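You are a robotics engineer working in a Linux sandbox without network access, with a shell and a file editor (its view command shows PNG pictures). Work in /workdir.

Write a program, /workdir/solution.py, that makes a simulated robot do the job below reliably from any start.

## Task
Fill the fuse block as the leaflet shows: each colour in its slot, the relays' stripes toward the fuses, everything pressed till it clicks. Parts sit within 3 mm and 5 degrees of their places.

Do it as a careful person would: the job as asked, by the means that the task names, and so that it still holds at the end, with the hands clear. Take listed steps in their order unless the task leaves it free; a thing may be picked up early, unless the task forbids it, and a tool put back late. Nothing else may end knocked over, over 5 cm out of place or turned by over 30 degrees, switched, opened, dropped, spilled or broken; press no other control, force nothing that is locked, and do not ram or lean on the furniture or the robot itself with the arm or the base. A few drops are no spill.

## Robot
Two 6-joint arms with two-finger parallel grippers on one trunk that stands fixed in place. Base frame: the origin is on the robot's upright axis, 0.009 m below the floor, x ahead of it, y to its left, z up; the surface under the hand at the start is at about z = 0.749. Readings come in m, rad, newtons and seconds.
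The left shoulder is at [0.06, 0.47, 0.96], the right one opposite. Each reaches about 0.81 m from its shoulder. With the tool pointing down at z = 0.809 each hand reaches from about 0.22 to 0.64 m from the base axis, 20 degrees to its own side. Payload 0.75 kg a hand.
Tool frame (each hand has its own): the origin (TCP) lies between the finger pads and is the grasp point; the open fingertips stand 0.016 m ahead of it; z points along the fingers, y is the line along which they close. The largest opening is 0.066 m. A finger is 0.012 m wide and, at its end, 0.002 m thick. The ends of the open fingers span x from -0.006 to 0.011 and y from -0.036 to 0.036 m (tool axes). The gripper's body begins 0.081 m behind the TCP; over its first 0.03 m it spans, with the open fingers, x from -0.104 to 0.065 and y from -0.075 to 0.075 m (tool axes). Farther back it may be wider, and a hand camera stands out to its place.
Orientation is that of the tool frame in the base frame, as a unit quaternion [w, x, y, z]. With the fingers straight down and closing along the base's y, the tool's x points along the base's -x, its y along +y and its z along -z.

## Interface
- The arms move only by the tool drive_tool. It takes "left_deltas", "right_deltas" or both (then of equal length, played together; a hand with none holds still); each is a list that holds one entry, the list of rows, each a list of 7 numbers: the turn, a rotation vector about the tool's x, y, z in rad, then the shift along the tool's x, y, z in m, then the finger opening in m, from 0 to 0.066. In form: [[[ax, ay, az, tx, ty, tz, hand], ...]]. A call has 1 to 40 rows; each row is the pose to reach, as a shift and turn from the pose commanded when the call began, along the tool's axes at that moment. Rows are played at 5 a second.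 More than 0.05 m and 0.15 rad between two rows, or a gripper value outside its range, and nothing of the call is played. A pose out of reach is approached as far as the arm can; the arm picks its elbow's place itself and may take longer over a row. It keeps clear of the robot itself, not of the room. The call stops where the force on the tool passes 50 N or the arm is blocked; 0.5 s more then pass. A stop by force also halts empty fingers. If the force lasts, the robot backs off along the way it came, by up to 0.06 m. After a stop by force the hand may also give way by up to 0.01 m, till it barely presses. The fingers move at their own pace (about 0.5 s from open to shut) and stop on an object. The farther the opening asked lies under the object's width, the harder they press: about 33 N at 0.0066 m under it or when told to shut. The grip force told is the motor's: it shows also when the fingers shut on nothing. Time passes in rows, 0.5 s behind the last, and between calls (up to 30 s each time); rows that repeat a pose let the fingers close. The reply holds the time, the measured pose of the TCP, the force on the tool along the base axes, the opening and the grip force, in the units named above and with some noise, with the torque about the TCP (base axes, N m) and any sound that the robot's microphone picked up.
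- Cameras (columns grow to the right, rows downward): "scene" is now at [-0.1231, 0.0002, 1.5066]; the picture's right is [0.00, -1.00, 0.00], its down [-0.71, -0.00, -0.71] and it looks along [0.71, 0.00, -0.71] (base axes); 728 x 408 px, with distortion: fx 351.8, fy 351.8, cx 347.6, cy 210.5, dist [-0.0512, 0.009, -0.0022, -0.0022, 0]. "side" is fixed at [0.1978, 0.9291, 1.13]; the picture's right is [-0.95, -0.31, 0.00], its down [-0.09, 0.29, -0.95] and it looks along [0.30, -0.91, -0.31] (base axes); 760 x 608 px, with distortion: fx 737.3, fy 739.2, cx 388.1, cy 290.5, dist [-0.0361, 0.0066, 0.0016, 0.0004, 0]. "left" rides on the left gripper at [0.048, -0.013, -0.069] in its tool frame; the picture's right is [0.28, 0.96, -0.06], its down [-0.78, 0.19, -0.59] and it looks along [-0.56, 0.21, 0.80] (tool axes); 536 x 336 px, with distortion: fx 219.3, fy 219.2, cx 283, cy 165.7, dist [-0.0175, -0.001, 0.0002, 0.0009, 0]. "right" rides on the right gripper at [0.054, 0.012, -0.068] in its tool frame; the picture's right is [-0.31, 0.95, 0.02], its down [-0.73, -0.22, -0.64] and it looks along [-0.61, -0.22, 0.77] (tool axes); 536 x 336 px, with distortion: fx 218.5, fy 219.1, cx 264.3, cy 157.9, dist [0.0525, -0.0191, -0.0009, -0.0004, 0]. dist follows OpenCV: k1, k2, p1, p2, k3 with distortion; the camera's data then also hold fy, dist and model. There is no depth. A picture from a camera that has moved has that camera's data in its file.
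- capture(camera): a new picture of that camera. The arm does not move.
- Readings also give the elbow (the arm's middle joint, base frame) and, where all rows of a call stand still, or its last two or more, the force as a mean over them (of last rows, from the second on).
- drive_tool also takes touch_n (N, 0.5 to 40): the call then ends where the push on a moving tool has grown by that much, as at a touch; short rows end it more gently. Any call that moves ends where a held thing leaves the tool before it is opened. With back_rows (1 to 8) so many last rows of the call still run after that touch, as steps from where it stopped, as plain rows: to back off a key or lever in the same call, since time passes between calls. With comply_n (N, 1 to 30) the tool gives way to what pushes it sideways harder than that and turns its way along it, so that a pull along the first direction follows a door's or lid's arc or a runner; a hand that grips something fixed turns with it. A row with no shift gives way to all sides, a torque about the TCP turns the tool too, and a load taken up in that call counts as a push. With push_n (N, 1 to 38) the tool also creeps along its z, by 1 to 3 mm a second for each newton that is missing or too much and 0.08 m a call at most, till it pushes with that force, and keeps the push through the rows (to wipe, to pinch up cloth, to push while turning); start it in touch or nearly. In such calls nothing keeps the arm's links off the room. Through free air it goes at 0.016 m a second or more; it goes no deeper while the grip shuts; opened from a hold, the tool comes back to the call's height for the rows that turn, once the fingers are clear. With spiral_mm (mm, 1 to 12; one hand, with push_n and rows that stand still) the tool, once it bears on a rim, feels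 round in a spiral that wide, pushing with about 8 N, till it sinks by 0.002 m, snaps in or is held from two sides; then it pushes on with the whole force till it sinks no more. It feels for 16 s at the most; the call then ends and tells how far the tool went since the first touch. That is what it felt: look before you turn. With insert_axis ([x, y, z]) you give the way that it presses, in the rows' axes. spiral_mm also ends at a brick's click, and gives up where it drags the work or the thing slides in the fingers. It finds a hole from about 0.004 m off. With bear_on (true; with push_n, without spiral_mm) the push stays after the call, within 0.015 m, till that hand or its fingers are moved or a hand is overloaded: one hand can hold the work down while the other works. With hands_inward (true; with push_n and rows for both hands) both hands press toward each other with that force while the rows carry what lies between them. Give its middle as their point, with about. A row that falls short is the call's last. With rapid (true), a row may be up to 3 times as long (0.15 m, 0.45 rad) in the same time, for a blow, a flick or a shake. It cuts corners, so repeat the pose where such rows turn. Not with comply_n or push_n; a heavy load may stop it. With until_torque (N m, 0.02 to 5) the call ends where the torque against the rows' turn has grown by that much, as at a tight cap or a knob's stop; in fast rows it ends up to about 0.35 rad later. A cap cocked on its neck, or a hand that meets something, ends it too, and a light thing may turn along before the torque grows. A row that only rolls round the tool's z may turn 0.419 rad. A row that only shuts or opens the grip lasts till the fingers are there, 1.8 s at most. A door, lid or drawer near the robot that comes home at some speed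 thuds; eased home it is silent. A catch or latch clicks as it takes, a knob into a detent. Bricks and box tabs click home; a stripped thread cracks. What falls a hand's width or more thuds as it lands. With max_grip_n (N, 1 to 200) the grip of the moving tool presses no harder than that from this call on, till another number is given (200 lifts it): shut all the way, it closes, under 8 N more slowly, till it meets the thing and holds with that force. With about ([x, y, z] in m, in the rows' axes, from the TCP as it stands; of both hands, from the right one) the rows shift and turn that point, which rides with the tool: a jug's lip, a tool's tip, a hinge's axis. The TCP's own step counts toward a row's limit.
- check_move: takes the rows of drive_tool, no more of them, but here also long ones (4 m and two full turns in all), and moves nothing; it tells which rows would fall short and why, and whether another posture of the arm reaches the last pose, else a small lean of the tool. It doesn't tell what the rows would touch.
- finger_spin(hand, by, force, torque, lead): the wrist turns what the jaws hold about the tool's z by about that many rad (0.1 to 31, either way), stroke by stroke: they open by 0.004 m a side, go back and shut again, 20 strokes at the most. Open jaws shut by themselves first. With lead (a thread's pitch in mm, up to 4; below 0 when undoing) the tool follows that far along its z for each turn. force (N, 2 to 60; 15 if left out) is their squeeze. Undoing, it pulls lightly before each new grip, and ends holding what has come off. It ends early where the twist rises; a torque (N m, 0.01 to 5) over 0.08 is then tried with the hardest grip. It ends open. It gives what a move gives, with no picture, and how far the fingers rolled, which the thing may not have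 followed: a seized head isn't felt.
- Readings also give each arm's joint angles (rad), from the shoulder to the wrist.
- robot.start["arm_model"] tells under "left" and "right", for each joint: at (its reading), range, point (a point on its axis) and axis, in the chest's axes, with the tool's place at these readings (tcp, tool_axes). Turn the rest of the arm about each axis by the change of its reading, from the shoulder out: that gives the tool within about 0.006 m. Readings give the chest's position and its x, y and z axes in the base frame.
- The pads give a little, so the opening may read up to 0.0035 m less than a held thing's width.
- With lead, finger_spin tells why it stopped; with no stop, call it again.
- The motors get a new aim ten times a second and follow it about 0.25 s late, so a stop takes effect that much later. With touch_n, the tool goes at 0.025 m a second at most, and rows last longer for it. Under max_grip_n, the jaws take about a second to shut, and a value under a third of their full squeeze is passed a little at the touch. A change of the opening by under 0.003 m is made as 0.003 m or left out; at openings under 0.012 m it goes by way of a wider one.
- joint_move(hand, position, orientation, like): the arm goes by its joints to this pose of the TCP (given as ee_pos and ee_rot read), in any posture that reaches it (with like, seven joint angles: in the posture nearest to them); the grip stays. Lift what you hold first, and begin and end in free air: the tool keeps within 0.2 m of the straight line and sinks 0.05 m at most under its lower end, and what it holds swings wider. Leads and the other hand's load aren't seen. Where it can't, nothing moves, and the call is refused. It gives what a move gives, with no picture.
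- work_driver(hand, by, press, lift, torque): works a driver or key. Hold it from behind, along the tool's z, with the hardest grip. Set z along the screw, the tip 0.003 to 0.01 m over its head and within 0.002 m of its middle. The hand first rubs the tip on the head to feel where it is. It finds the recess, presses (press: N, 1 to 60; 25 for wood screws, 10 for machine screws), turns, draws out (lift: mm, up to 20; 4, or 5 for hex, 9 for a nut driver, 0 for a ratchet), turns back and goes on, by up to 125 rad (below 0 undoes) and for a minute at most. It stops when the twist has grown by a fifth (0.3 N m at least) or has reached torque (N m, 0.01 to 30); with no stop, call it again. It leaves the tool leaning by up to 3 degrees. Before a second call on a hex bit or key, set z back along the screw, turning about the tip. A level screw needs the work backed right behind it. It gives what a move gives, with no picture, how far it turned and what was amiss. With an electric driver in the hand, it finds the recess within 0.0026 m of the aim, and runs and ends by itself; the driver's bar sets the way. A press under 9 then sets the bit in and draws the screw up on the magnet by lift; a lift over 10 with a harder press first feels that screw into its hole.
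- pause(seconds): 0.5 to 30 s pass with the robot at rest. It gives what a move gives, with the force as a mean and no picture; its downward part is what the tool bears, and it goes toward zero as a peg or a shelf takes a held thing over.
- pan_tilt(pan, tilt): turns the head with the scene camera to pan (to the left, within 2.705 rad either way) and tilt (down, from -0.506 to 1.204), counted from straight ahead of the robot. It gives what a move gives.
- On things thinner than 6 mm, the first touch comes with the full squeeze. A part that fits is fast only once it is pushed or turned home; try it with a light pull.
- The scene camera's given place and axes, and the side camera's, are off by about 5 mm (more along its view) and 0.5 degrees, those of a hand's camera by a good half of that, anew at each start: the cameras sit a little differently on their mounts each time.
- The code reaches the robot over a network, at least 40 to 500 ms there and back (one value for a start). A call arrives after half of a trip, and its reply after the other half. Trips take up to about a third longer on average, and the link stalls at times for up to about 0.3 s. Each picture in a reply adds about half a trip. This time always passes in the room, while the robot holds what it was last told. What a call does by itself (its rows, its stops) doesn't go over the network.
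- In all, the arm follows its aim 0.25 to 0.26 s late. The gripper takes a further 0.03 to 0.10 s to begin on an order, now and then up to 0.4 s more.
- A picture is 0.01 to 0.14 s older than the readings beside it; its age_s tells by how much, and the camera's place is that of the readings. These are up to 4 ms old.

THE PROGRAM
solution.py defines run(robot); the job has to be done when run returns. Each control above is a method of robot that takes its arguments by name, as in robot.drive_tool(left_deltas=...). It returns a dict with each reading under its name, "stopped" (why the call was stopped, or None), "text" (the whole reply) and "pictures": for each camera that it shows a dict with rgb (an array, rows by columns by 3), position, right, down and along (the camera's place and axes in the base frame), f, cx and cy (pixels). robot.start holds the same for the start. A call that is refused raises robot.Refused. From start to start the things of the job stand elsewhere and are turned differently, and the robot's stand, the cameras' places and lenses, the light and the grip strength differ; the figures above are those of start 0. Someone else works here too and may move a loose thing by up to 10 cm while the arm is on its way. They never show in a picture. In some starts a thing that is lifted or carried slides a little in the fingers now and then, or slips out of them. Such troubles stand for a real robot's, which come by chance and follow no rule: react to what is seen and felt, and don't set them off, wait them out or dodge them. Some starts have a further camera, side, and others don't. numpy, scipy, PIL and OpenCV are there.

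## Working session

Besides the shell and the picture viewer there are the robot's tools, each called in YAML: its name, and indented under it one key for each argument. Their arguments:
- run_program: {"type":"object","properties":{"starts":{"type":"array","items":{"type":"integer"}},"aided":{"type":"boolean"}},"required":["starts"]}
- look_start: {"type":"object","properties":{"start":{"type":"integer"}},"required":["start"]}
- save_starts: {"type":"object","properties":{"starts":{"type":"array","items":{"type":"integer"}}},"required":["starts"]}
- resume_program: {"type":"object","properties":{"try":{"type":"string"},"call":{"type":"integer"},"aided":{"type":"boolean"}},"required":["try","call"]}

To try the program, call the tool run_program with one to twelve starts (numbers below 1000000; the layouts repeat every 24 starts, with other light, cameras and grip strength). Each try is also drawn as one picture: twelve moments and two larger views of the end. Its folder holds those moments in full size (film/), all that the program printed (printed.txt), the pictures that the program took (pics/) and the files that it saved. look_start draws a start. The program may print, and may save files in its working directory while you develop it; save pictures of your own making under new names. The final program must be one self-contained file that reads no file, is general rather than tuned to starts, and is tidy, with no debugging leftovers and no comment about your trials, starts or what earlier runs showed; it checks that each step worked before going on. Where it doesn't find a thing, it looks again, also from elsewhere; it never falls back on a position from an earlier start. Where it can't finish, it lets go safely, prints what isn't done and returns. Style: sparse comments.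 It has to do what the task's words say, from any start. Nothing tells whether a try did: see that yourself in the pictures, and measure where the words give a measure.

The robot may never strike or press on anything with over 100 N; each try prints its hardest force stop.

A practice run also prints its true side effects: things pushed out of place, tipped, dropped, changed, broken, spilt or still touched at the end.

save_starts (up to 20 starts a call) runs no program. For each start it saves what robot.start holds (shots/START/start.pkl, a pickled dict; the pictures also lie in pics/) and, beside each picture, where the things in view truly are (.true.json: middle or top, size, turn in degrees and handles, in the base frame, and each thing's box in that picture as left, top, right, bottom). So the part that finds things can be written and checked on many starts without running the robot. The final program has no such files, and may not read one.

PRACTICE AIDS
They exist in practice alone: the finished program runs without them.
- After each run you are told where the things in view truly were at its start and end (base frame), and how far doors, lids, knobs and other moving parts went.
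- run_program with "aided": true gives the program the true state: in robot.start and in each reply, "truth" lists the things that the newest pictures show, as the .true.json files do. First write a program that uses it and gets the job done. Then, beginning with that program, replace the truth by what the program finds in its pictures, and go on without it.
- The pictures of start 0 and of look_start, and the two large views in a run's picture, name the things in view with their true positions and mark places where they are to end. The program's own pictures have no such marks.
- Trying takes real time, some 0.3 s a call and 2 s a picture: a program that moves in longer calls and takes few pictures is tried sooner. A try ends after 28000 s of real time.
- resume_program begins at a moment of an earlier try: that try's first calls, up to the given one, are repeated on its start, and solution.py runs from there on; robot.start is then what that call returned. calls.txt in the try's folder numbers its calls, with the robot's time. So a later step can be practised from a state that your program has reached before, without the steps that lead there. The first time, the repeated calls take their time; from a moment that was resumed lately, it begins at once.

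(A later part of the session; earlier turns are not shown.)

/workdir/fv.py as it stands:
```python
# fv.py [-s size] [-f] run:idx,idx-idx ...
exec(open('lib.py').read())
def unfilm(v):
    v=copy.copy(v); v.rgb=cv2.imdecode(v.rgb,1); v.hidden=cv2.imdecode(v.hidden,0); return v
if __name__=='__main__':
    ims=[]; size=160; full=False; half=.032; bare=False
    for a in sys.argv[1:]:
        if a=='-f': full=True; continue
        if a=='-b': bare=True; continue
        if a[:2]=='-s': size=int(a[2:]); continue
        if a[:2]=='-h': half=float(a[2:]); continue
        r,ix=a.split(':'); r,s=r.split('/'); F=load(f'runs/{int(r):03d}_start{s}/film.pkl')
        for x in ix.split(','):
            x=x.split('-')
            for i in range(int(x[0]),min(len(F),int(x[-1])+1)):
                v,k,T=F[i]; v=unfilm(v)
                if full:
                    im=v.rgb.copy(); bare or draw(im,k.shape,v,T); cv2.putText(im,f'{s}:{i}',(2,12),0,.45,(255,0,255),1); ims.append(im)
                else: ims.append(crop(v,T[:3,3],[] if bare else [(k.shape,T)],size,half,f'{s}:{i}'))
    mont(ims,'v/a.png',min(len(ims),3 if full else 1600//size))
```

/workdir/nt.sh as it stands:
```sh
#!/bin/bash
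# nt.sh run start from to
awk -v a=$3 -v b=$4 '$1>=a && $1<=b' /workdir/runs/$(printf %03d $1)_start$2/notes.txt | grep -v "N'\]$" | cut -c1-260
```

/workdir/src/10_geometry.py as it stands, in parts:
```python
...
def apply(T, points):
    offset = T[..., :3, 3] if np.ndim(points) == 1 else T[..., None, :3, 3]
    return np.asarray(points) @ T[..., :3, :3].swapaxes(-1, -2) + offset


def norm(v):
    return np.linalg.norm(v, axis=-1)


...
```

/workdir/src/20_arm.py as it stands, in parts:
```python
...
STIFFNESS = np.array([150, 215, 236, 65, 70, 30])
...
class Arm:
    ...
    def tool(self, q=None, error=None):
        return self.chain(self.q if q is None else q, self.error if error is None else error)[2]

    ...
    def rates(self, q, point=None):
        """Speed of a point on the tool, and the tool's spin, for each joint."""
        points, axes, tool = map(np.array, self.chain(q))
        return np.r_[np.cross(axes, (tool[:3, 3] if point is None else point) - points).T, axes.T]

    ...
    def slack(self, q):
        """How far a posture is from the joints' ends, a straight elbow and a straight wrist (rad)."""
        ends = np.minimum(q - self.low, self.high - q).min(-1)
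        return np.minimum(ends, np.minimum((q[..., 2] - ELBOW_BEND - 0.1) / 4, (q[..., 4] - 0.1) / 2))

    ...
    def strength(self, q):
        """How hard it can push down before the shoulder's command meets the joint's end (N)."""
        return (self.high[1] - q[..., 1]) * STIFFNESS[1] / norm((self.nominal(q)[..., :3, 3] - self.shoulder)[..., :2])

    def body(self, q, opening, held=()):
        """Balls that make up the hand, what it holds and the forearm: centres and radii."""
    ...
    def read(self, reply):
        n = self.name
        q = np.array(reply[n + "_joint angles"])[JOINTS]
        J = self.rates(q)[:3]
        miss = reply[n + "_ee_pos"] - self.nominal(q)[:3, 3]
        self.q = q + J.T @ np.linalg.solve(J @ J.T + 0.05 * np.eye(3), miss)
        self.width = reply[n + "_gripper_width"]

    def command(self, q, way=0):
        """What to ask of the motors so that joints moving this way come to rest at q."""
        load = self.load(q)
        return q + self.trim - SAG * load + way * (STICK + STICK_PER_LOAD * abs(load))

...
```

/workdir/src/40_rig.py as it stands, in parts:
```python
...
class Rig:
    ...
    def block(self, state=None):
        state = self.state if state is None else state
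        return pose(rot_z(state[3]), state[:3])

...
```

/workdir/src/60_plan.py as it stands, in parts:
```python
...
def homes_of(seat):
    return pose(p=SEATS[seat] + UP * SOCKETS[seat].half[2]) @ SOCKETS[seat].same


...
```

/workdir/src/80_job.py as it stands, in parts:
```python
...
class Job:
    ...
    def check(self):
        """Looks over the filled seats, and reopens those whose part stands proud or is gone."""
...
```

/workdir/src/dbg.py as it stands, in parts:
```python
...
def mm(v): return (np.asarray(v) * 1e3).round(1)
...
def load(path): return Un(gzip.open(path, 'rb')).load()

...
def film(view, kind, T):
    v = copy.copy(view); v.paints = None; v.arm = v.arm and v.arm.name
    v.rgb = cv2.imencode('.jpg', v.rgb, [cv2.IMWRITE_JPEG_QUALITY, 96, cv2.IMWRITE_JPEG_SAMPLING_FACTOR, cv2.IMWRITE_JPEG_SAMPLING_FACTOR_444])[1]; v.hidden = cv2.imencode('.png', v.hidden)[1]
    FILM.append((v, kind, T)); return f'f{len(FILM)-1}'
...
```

View /workdir/v/a.png

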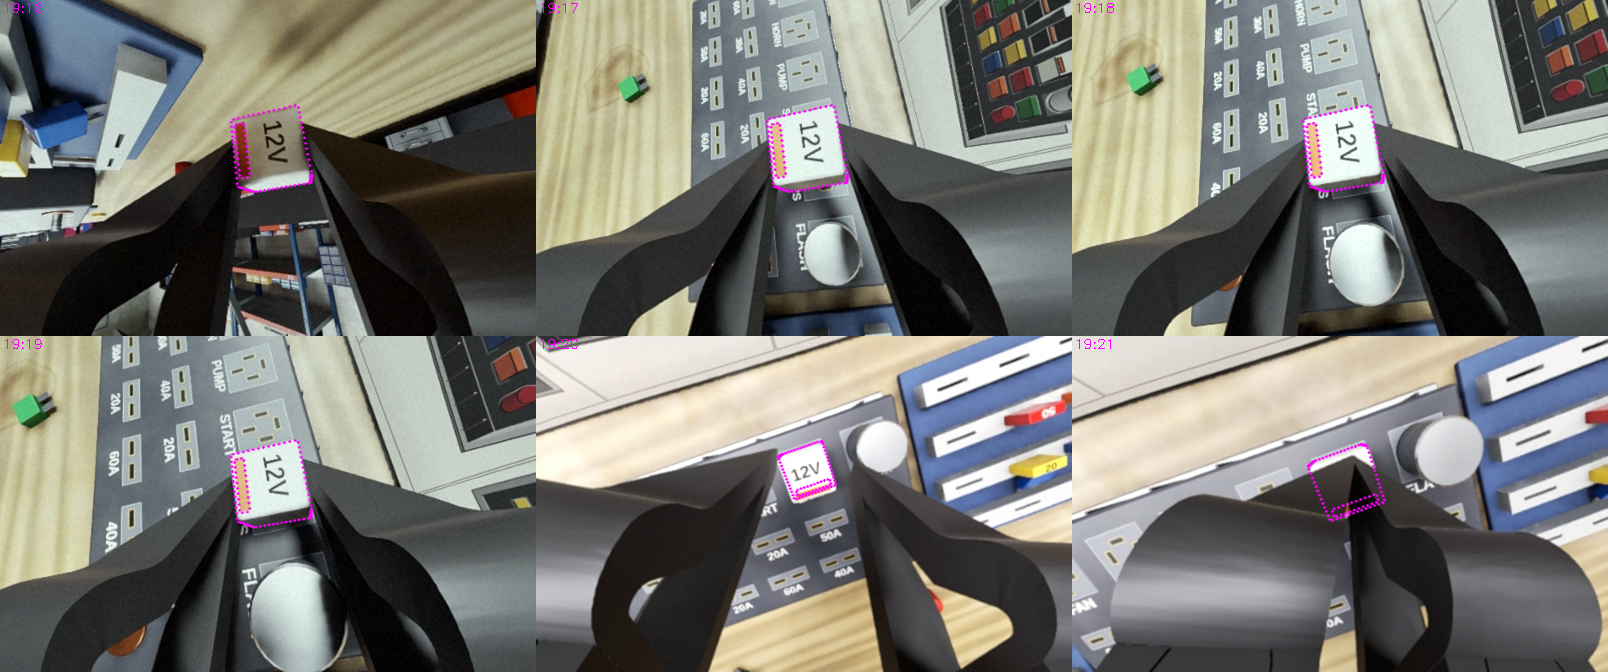

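```bash
cd /workdir && cat > t50.py <<'EOF'
exec(open('fv.py').read().split("if __name__")[0])
job=check(25,19,125); rig=job.rig; F=load('runs/025_start19/film.pkl')
v,k,T=F[19]; arm=rig.arms[1]
c,r=arm.body(v.q,0.027); can=rig.block()@homes_of(5)[0]
p=apply(inv(can),c); d=np.hypot(np.maximum(norm(p[:,:2])-.015,0),np.maximum(p[:,2]-.0155,0))-r
i=d.argsort()[:5]; print(mm(d[i]),mm(apply(inv(arm.tool(v.q)),c[i])),v.q,arm.high,arm.strength(v.q))
EOF
python3 t50.py; ./nt.sh 25 11 330 470 | grep -v settle
```

```text
[-2.  -2.   1.9  2.6  3.8] [[-17.   16.5 -23. ]
 [-21.1  17.  -33. ]
 [-26.   17.5 -45. ]
 [-14.5  15.9 -15. ]
 [ -5.   16.5 -23. ]] [0.6551 1.1554 0.7387 0.9567 0.7652 1.7397] [3.0543 1.2217 3.1067 3.0543 2.1991 3.0543] 20.27481321013151
330 626.1   shut -0.7 [-1.1  0.   0.4  1.1 -3.1 -5.2]
332 628.0   held 0.78 [-0.1  0.5 -0.1] [ 0.1 -0.1  0.1] f55
334 635.0   held 0.7 [ 0.1 -0.1  0.1] [0.  0.  0.1] f56
334 635.0   block 0 1.6 [0. 0. 0. 0.]
339 643.4   held 0.68 [-0. -0. -0.] [-0. -0.  0.] f57
339 643.4   block 0 1.0 [0. 0. 0. 0.]
344 650.0   height -3.1 [ 0.3 -1. ] False
345 651.0   press 12 8.1 [6.3, -5.3, 8.8] False
346 652.2   press 20 4.3 [-1.9, 1.1, 16.7] False
347 653.1   press 27 3.5 [0.5, -0.2, 24.4] False
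348 654.1   press 33 2.5 [0.8, -0.4, 29.0] False
349 655.0   press 38 -3.7 [8.0, -8.9, 29.7] False
351 655.8     wide 0.23 0.51 [ -5.1   0.    6.5  -1.2 105.    1.1]
351 655.8   held 0.51 [ 8.2  0.  -0.6] [0.1 6.  0. ] f58
351 655.8   height -9.2 [-0.3 -0.1] False
356 666.1   TAMP 19 f59
361 672.7     tips [ 0.3 -2.6  8.3]
362 672.7   TAMPED False [1.7 1.8 8.2] f60
370 683.3  inspect right 3 black-relay(0.57,-0.06,t0,w0.84) -> black-relay(0.57,-0.06,t6,w0.96) [1.4 2.3 2.3] 0.37 0 f61 f62 f63
370 683.3   SILENT [0.0014 0.0023 0.0053]
370 683.3 ==== seat 0 relay black cpu 158 wall 1034 rss 745
376 692.2  inspect right 3 black-relay(0.57,-0.06,t6,w0.96) -> black-relay(0.57,-0.06,t6,w0.94) [ 0.2 -0.2  0.1] 0.34 0 f64 f65 f66
376 692.2  take 3.8 tilt 29 34 lean 0  [ 0.  0. -1.] 27.6 33.6
378 697.2   hover 0.84 [-0.4  0.4 -0.2] f67
383 703.4   shut -0.7 [-3.5 -0.2 -0.5 -1.7  3.3  1.7]
385 705.4   held 0.75 [-0.1  0.2  0. ] [ 0.  0. -0.] f68
387 706.8   held 0.8 [-0.  0.  0.] [ 0.   0.1 -0. ] f69
387 706.8   block 17 1.3 [-0.4 -0.2 -0.1  0.8]
389 708.9   held 0.77 [-0.   0.1 -0. ] [ 0.1 -0.2 -0.1] f70
389 708.9   block 6 10.5 [ 0.   0.3 -0.1 -5.7]
392 713.0   height -2.5 [-0.5 -1. ] False
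393 717.6   height -2.9 [-0.4 -1.1] False
394 718.5   press 12 7.7 [1.5, 0.2, 10.8] False
395 719.5   press 20 5.2 [1.3, 1.9, 15.6] False
396 720.5   press 27 3.6 [4.4, 3.3, 24.8] False
397 721.4   press 33 3.1 [2.0, 1.1, 29.4] False
398 722.4   press 38 0.9 [4.6, 3.8, 35.2] False
400 723.4     wide 0.39 0.6 [  0.2   0.6  -2.4 125.7  -2.2  -2.6]
400 723.4   held 0.6 [1.8 0.2 1.6] [-0.   7.2  0.2] f71
400 723.4   height -12.6 [-0.4  5.3] False
404 728.0   TAMP 19 f72
411 736.7     tips [-0.1 -1.8  8.7]
412 736.7   TAMPED False [1.4 1.  8.6] f73
420 747.2  inspect right 3 black-relay(0.57,-0.06,t0,w0.94) -> black-relay(0.57,-0.06,t1,w0.89) [-1.7 -1.7  2.8] 0.32 0 f74 f75 f76
420 747.2   SILENT [-0.0017 -0.0017  0.0058]
420 747.2 ==== seat 0 relay black cpu 163 wall 1116 rss 745
426 756.6  inspect right 3 black-relay(0.57,-0.06,t1,w0.89) -> black-relay(0.57,-0.06,t1,w0.87) [-0.7  0.6  0.6] 0.3 0 f77 f78 f79
426 756.6  take 3.3 tilt 41 41 lean 0  [0. 0. 3.] 27.6 40.6
428 761.5   hover 0.75 [ 0.3 -0.2 -0.3] f80
433 767.6   shut -0.7 [ 0.2 -0.5 -0.8  2.4 -3.5 -6.3]
435 769.6   held 0.75 [-0.5  0.3 -0.3] [-0.1  0.   0.2] f81
437 770.9   held 0.75 [-0.1  0.  -0. ] [-0.1  0.   0.1] f82
437 770.9   block 28 1.1 [-0.1 -0.3 -0.  -0.9]
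439 772.7   held 0.66 [-0.  -0.1  0. ] [-0.1  0.   0.1] f83
439 772.7   block 26 1.1 [ 0.1 -0.1  0.   0.6]
445 780.8   height 0.6 [-0.9 -1.4] False
446 785.5   height 0.2 [-0.2 -1.1] False
447 790.1   height -3.4 [-0.3  0.4] False
448 791.1   press 12 8.0 [4.3, 3.1, 9.1] False
449 792.0   press 20 5.4 [1.2, -0.3, 17.3] False
450 793.0   press 27 4.3 [0.1, 0.9, 23.3] False
451 794.0   press 33 3.5 [0.2, 0.5, 30.6] False
452 794.9   press 38 -0.3 [4.8, 5.4, 32.0] False
454 795.8     wide 0.24 0.68 [-0.2 -3.1 -0.1  3.1 -0.6 -4. ]
454 795.8   held 0.68 [2.2 0.3 2.1] [-0.1 -0.2  0.2] f84
454 795.8   height -13.1 [-0.3  2.5] False
458 800.4   TAMP 31 f85
463 806.9     tips [ 0.7 -3.2  5.5]
464 807.8   press 20 843.4 [6.0, 6.1, 19.5] False
464 807.8     tips [ 3.2 -2.5  4.4]
465 808.8   press 27 843.2 [4.8, 3.2, 25.9] False
465 808.8     tips [ 3.3 -2.2  4.2]
466 809.8   press 33 843.0 [2.3, 2.7, 31.5] False
466 809.8     tips [ 3.2 -2.3  4.1]
467 810.7    # drive_tool ['heard: snap']
467 810.7   press 38 839.0 [-0.8, -1.9, 31.9] True
467 810.7     tips [ 1.6 -1.1  0. ]
468 810.7   TAMPED True [-0.2  1.9 -0. ] f86
470 813.1 SEATED 0
470 813.1 ==== seat 2 relay black cpu 167 wall 1205 rss 745
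470 813.1  plan 4.9 6.5 0 black-relay(0.46,-0.16,t90,w0.93)
```

```bash
cd /workdir && python3 fv.py -s200 -h.036 25/11:55-86
```

```text
(no output)
```

View /workdir/v/a.png

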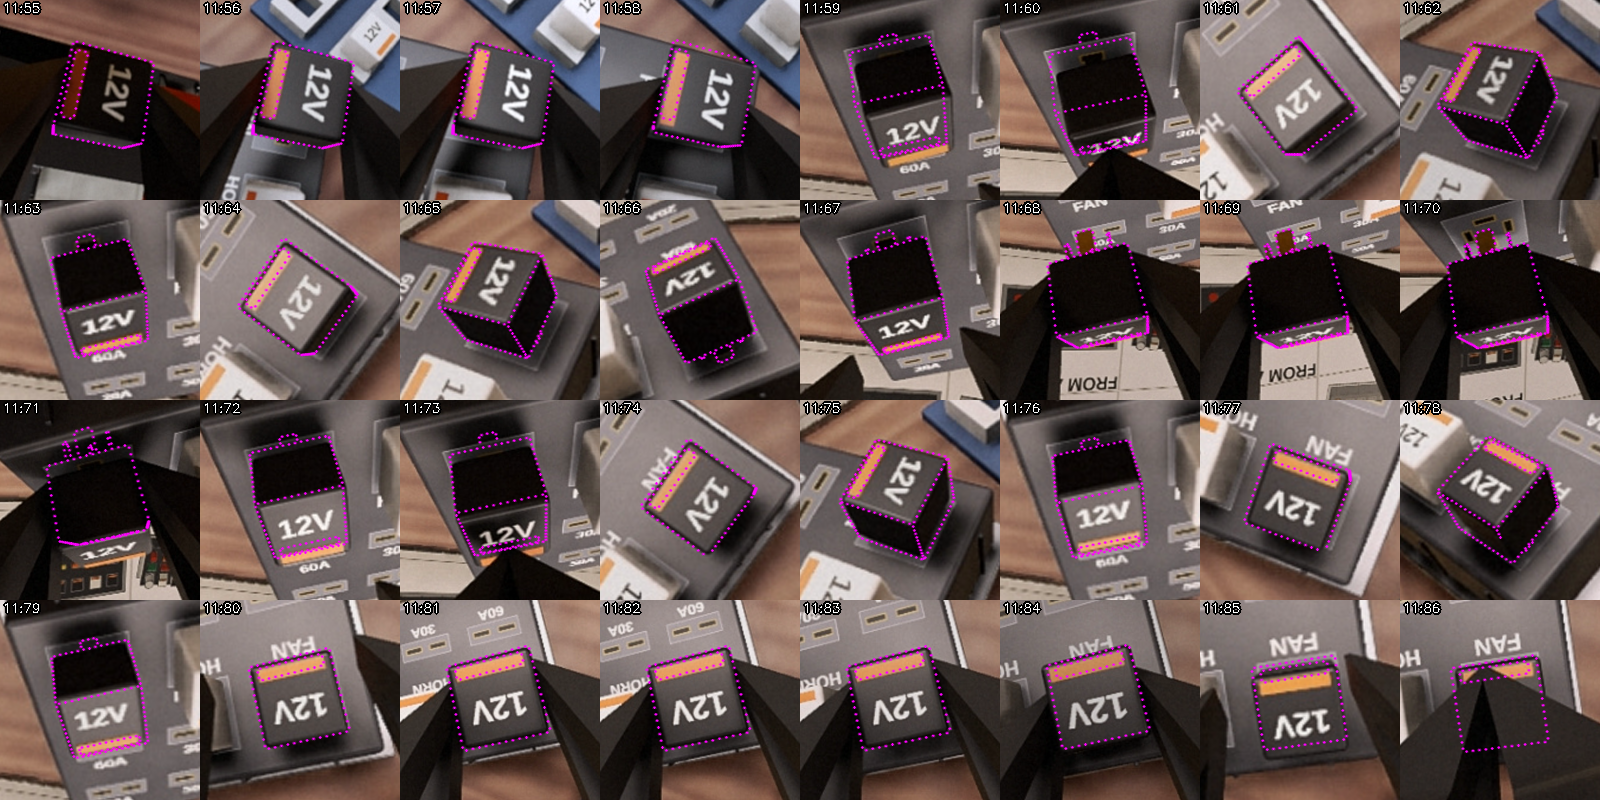

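```bash
cd /workdir && python3 sm.py 25/11 | sed -n 2,4p | cut -c380-900; python3 sm.py 25/11 | sed -n 3p;  ./nt.sh 25 11 80 112 | grep -v "settle\|TWIST"; ./nt.sh 25 11 905 965 | grep -v settle; python3 fv.py -s200 -h.036 25/11:0-9,22-27,188-203
```

```text
-21 9.0 P27@9.0 h-2 FAILED f17 h-3 h-3 P12@8.8 TWIST 7 9.0 TWIST -7 8.9 TWIST 14 8.9 TWIST -14 8.8 TWIST 21 8.7 TWIST -21 9.0 P27@9.0 h-3 FAILED f21 TROUBLE the part would not go in down


195 s5 whi-can Ir3:(0.27,-0.00,t90,w0.91)f22 T1.3/45/54 h-2 h-6 P12@1.5 OK
80 132.0 colours [5, 6, 5, 5, 6, 6, 4, 3, 1, 2, 0, 3, 2, 0, 2, 4, 1, 0]
80 132.0 stock black-relay(0.59,-0.21,t0,w1.01) red-cap(0.43,-0.30,t0,w0.96) white-can(0.60,-0.26,t0,w0.95) yellow-fuse(0.49,0.33,t0,w0.94) orange-fuse(0.52,0.49,t90,w0.94) black-relay(0.46,-0.16,t90,w0.93) red-fuse(0.53,0.34,t0,w0.93) yellow-fuse(0.39,0.26,t9
80 132.0 ==== seat 5 can white cpu 83 wall 284 rss 745
80 132.0  plan 0.4 0 white-can(0.60,-0.26,t0,w0.95)
88 172.9  inspect right 4 white-can(0.60,-0.26,t0,w0.95) -> white-can(0.60,-0.26,t0,w0.93) [-0.1 -0.2  0.3] 0.03 0 f0 f1 f2 f3
88 172.9  take 0.4 tilt 47 47 lean 0  [0.  0.  1.6] 30.0 43.0
90 177.9   hover 0.71 [ 0.   0.4 -0.5] f4
96 185.1   shut -1.6 [ 0.8  1.9 -0.6  1.9 -4.2  7.3]
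98 187.0   held 0.74 [-0.1  0.1 -0. ] [-0.1 -0.1 -0.1] f5
100 193.7   held 0.8 [-0.2 -0.1 -0. ] [-0.1 -0.1 -0.1] f6
100 193.7   block 21 2.6 [-0.1 -0.1  0.3 -0.2]
102 195.9   held 0.78 [-0.2 -0.  -0.1] [-0.1 -0.1 -0.1] f7
102 195.9   block 18 2.5 [ 0.2 -0.1  0.1 -0.5]
105 200.7   height -1.8 [-0.4  0.3] False
106 205.2   height -2.0 [-0.9  1.5] False
107 209.9   height -1.9 [-0.7  0.3] False
108 210.9   press 12 9.9 [3.8, 7.2, 11.8] False
907 1529.2  inspect left 3 red-fuse(0.27,0.00,t90,w0.90) -> red-fuse(0.27,-0.00,t90,w0.92) [ 0.2 -0.2  0.1] 0.34 5 f188 f189 f190
907 1529.2  take 5.4 tilt 52 38 lean 0  [0. 4. 2.] 29.2 42.2
909 1535.0   hover 0.83 [-0.2 -0.6 -0.2] f191
914 1541.2   shut -1.1 [ 1.7 -1.1  1.5  4.6 14.5  2.3]
916 1543.1   held 0.82 [-0.5  0.  -0.2] [ 0.   0.1 -0. ] f192
918 1548.1   held 0.81 [0.  0.2 0. ] [-0.   0.2  0. ] f193
918 1548.1   block 9 3.2 [-0.2  0.3  0.   1.8]
920 1550.1   held 0.84 [-0.   0.1  0.1] [-0.   0.2  0. ] f194
920 1550.1   block 8 1.3 [ 0.2 -0.1  0.   0.8]
926 1557.9   height -3.2 [0.1 0.1] False
927 1558.9   press 12 4.4 [8.7, -3.8, 9.7] False
928 1559.8   press 20 4.5 [8.9, -3.7, 4.1] False
929 1560.8   press 27 11.9 [7.0, -3.9, -0.9] False
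930 1562.0   TWIST 2 11.6
931 1563.3   TWIST -2 11.7
933 1564.2   held 0.87 [-0.  0.  0.] [ 0.   0.1 -0. ] f195
933 1564.2   height 7.3 [5. 1.] False
934 1564.2   FAILED f196
937 1567.2   held 0.84 [-0.1 -0.1 -0. ] [ 0.   0.1 -0.1] f197
937 1567.2   block 8 1.1 [-0.2  0.1 -0.  -0.6]
939 1569.2   held 0.88 [0.1 0.  0.1] [-0.   0.1  0. ] f198
939 1569.2   block 7 0.8 [ 0.  -0.2  0.  -0.9]
945 1577.8   height -3.8 [0.6 0.7] False
946 1578.8   press 12 4.6 [-8.0, 5.8, 9.5] False
947 1579.8   press 20 4.5 [10.1, -3.3, 7.3] False
948 1580.8   press 27 4.6 [-12.4, 6.9, -0.3] False
949 1581.8   press 33 20.8 [-7.6, 4.6, 1.9] False
950 1583.0   press 38 34.7 [5.3, -2.9, -1.1] False
952 1583.9   held 0.81 [-0.1 -0.   0.1] [-0.   0.2  0. ] f199
952 1583.9   height 40.6 [12.7 -0.9] False
953 1583.9   FAILED f200
956 1586.8   held 0.76 [-0.1 -0.  -0. ] [ 0.   0.  -0.1] f201
956 1586.8   block 9 0.4 [-0.3  0.1 -0.   1.6]
958 1588.9   held 0.84 [ 0.1 -0.   0.2] [-0.   0.1 -0. ] f202
958 1588.9   block 8 1.0 [0.4 0.3 0.  0.1]
965 1598.2   height -5.0 [-0.1  0. ] False
```

View /workdir/v/a.png

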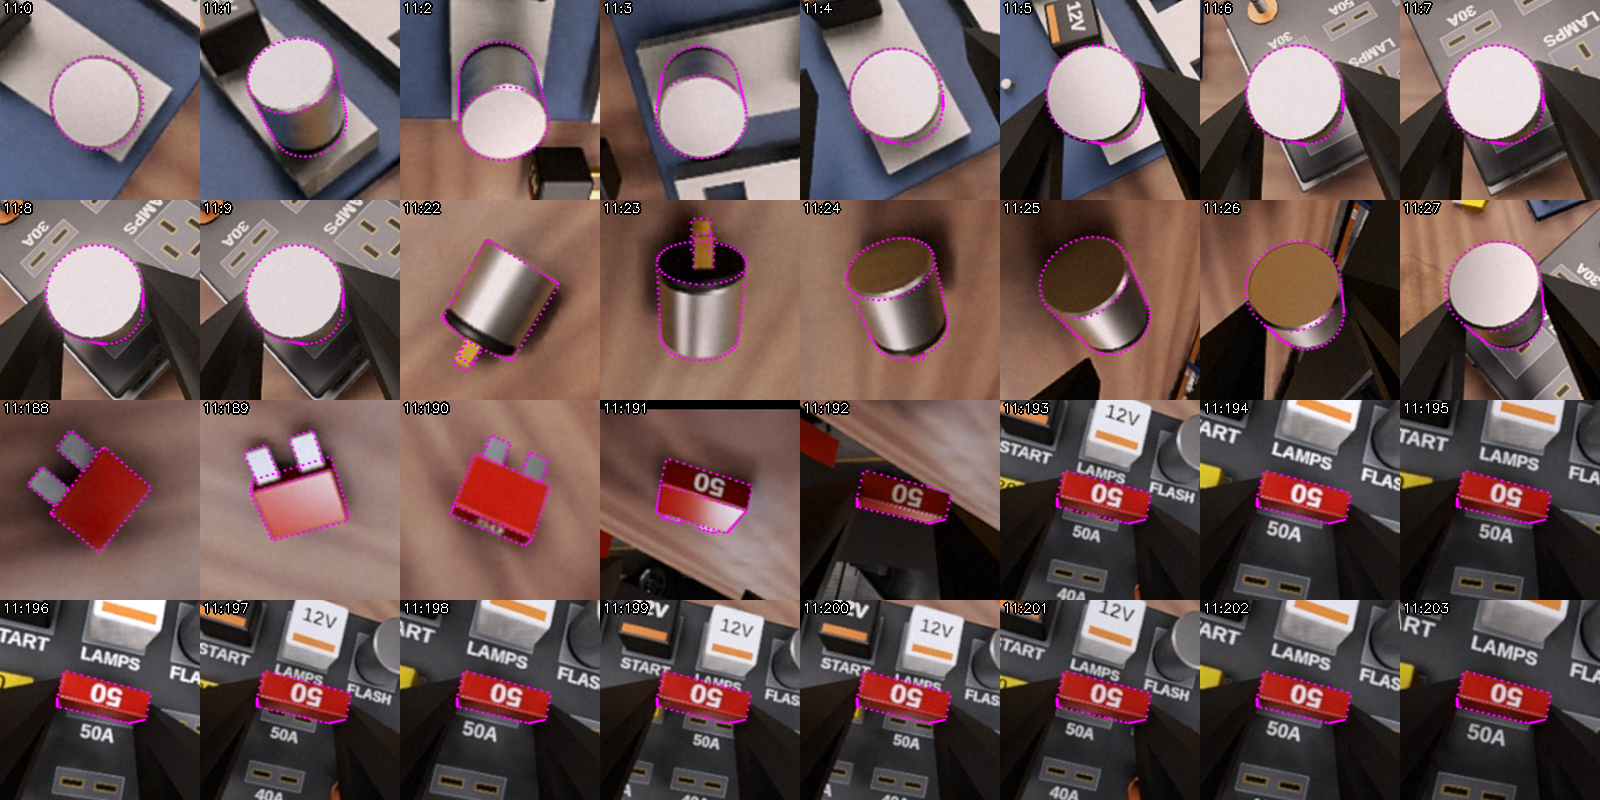

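```bash
cd /workdir && cat > t50.py <<'EOF'
exec(open('fv.py').read().split("if __name__")[0])
job=check(25,11,901); rig=job.rig; F=load('runs/025_start11/film.pkl'); arm=rig.arms[0]
for i in (194,195,198,199,202,203):
    q=F[i][0].q; print(i,q,arm.strength(q).round(1),arm.slack(q).round(3),arm.command(q)-q,-20*arm.rates(q)[2]/STIFFNESS, arm.tool(q)[:3,2])
EOF
python3 t50.py; sed -n 925,932p runs/025_start11/calls.txt | cut -c1-600; ./nt.sh 25 11 920 975 | grep "settle\|press"; ./nt.sh 25 16 440 530 | grep -v settle; python3 fv.py -s200 -h.036 25/16:83-101,134-142
```

```text
194 [0.4794 1.1735 0.4854 0.5931 1.7279 1.1894] 18.4 0.047 [ 0.     -0.0271 -0.0094  0.0024  0.0008  0.    ] [-0.      0.0514  0.0215 -0.0338 -0.0123 -0.    ] [-0.4565 -0.4016 -0.7939]
195 [0.4886 1.2023 0.409  0.5786 1.7546 1.1513] 7.3 0.019 [ 0.     -0.0273 -0.0095  0.0023  0.0007  0.    ] [-0.      0.0519  0.0217 -0.033  -0.011  -0.    ] [-0.4433 -0.3902 -0.807 ]
198 [0.4824 1.1755 0.4802 0.5839 1.7387 1.1872] 17.7 0.046 [ 0.     -0.0271 -0.0094  0.0024  0.0008  0.    ] [-0.      0.0513  0.0213 -0.0333 -0.0127 -0.    ] [-0.4612 -0.3889 -0.7975]
199 [0.4817 1.2444 0.2276 0.6386 1.846  1.238 ] -8.5 -0.023 [ 0.     -0.0274 -0.0095  0.0026  0.0004  0.    ] [-0.      0.0524  0.022  -0.0351 -0.007  -0.    ] [-0.4384 -0.4343 -0.7868]
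202 [0.4829 1.1675 0.4832 0.5812 1.7327 1.1915] 20.7 0.047 [ 0.     -0.0271 -0.0095  0.0023  0.0008  0.    ] [-0.      0.0515  0.0215 -0.0332 -0.0122 -0.    ] [-0.452  -0.3918 -0.8014]
203 [0.4869 1.2381 0.3927 0.5829 1.7673 1.2009] -6.2 -0.016 [ 0.     -0.0273 -0.0094  0.0023  0.0009  0.    ] [-0.      0.0515  0.0212 -0.0331 -0.0126 -0.    ] [-0.4683 -0.38   -0.7977]
925 1556.2 s drive_tool
926 1557.9 s drive_tool
927 1558.9 s drive_tool
928 1559.8 s drive_tool
929 1560.8 s drive_tool
930 1562.0 s drive_tool
931 1563.3 s drive_tool
932 1564.2 s drive_tool
921 1551.5     settle [-0.8 -0.6  0.2]
922 1552.5     settle [-1.  -0.7 -1.2]
923 1553.4     settle [-1.1 -0.5  0. ]
924 1555.0     settle [ 0.2 -0.3  3.5]
925 1556.2     settle [ 0.  -0.3 -1.5]
927 1558.9   press 12 4.4 [8.7, -3.8, 9.7] False
928 1559.8   press 20 4.5 [8.9, -3.7, 4.1] False
929 1560.8   press 27 11.9 [7.0, -3.9, -0.9] False
940 1570.7     settle [-1.8  0.2 -2.9]
941 1571.7     settle [-0.4 -0.6  1.3]
942 1573.1     settle [-0.1 -1.2  1.9]
943 1574.0     settle [ -3.2   0.8 -10.1]
944 1576.0     settle [ 0.  -1.5  1.9]
946 1578.8   press 12 4.6 [-8.0, 5.8, 9.5] False
947 1579.8   press 20 4.5 [10.1, -3.3, 7.3] False
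948 1580.8   press 27 4.6 [-12.4, 6.9, -0.3] False
949 1581.8   press 33 20.8 [-7.6, 4.6, 1.9] False
950 1583.0   press 38 34.7 [5.3, -2.9, -1.1] False
959 1590.5     settle [-1.2 -0.3 -0.8]
960 1591.4     settle [-2.3  0.2 -2.2]
961 1592.4     settle [-1.9 -0.2 -0.6]
962 1594.2     settle [-0.5 -1.3  1.3]
963 1595.3     settle [-0.8  0.9 -0.8]
964 1596.6     settle [ 1.  -0.8  1.7]
966 1599.1   press 12 5.3 [5.5, -3.0, 7.0] False
967 1600.1   press 20 4.6 [-9.0, 3.9, 9.6] False
968 1601.1   press 27 3.5 [8.7, -2.8, 12.4] False
969 1602.1   press 33 3.5 [10.8, -5.0, 4.6] False
970 1603.0   press 38 3.6 [-6.7, 3.2, -0.9] False
441 847.0   held 0.77 [-0.2 -0.1  0.2] [ 0.   0.1 -0. ] f83
441 847.0   block 7 1.2 [-0.4  0.2 -0.   0.2]
448 857.9   height -2.1 [-1.2 -0. ] False
449 862.7   height -2.8 [-0.8 -0.2] False
450 863.8   press 12 8.4 [5.9, -8.6, 8.5] False
451 864.9   press 20 7.2 [5.4, -7.9, 16.0] False
452 866.0   press 27 4.4 [-0.9, 0.7, 16.3] False
453 867.1   press 33 3.7 [4.9, -7.1, 19.1] False
454 868.3   press 38 3.6 [3.1, -6.4, 21.6] False
456 869.5   held 0.77 [-0.2  0.1  0.1] [ 0.   0.1 -0. ] f84
456 869.5   height -8.6 [0.3 0.3] False
460 874.8   TAMP 7 f85
466 883.4     tips [0.4 0.5 4.2]
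467 884.5   press 20 835.6 [1.0, -2.0, 17.9] False
467 884.5     tips [0.2 0.1 2.9]
468 885.6   press 27 833.8 [-3.7, 3.6, 22.9] False
468 885.6     tips [-0.3 -1.2  1.1]
469 886.7   press 33 832.7 [4.6, -5.9, 27.9] False
470 886.7   TAMPED False [-2.6 -1.6 -0.1] f86
478 899.2  inspect left 3 red-fuse(0.52,0.02,t0,w0.92) -> red-fuse(0.52,0.02,t1,w0.86) [-0.5  1.8 -1.2] 0.2 3 f87 f88 f89
478 899.2   SILENT [-0.0005  0.0018  0.0018]
478 899.2 SEATED 10
478 899.2 ==== seat 9 fuse yellow cpu 197 wall 1237 rss 745
478 899.2  plan 2.7 7.4 1.1 inf 2 yellow-fuse(0.56,-0.19,t0,w0.77)
487 922.6  inspect right 4 yellow-fuse(0.56,-0.19,t0,w0.77) -> yellow-fuse(0.56,-0.18,t0,w0.69) [ -0.4   4.5 -12.8] 0.06 53 f90 f91 f92 f93
487 922.6  take 13.7 tilt 38 38 lean 0  [-0. -4.  5.] 29.2 42.2
489 929.0   hover 0.65 [1.9 0.4 0.1] f94
493 935.2   shut -1.1 [ -6.1  -5.7   2.7  -0.7 -18.7  -2.5]
495 937.3     wide 0.36 0.84 [ 0.3  6.2  0.4 80.9  0.2  1.2]
495 937.3   held 0.84 [5.1 0.3 3.4] [ 0.1  4.6 -0. ] f95
497 940.5   held 0.85 [-0.1 -0.1 -0. ] [-0.  0.  0.] f96
497 940.5   block 6 1.7 [-1.  -0.2  0.1 -2.1]
499 942.8   held 0.83 [ 0. -0.  0.] [-0.  0.  0.] f97
499 942.8   block 8 1.1 [-0.1 -0.4  0.1  0. ]
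505 951.9   height -2.4 [-1.4  1.8] False
506 956.6   height -7.8 [ 1.6 -1.6] False
507 957.7   press 12 -5.2 [4.0, 5.9, 7.9] False
508 958.8   press 20 -5.7 [3.4, 5.8, 18.3] False
509 959.9   press 27 -6.2 [5.3, 6.5, 24.8] False
510 961.1   press 33 -6.5 [3.9, 4.6, 32.2] False
511 962.2   press 38 -6.8 [-1.1, -2.9, 36.6] False
513 963.1   held 0.86 [0.  0.1 0. ] [ 0.  0. -0.] f98
513 963.1   height -15.2 [-0.  -3.6] False
518 974.3   TAMP 9 f99
525 983.9     tips [0.1 0.7 0.3]
526 985.0   press 20 820.0 [2.8, -2.5, 14.0] False
526 985.0     tips [ -4.7  -0.6 -13.2]
527 985.0   TAMPED False [ -2.4   3.8 -13.2] f100
```

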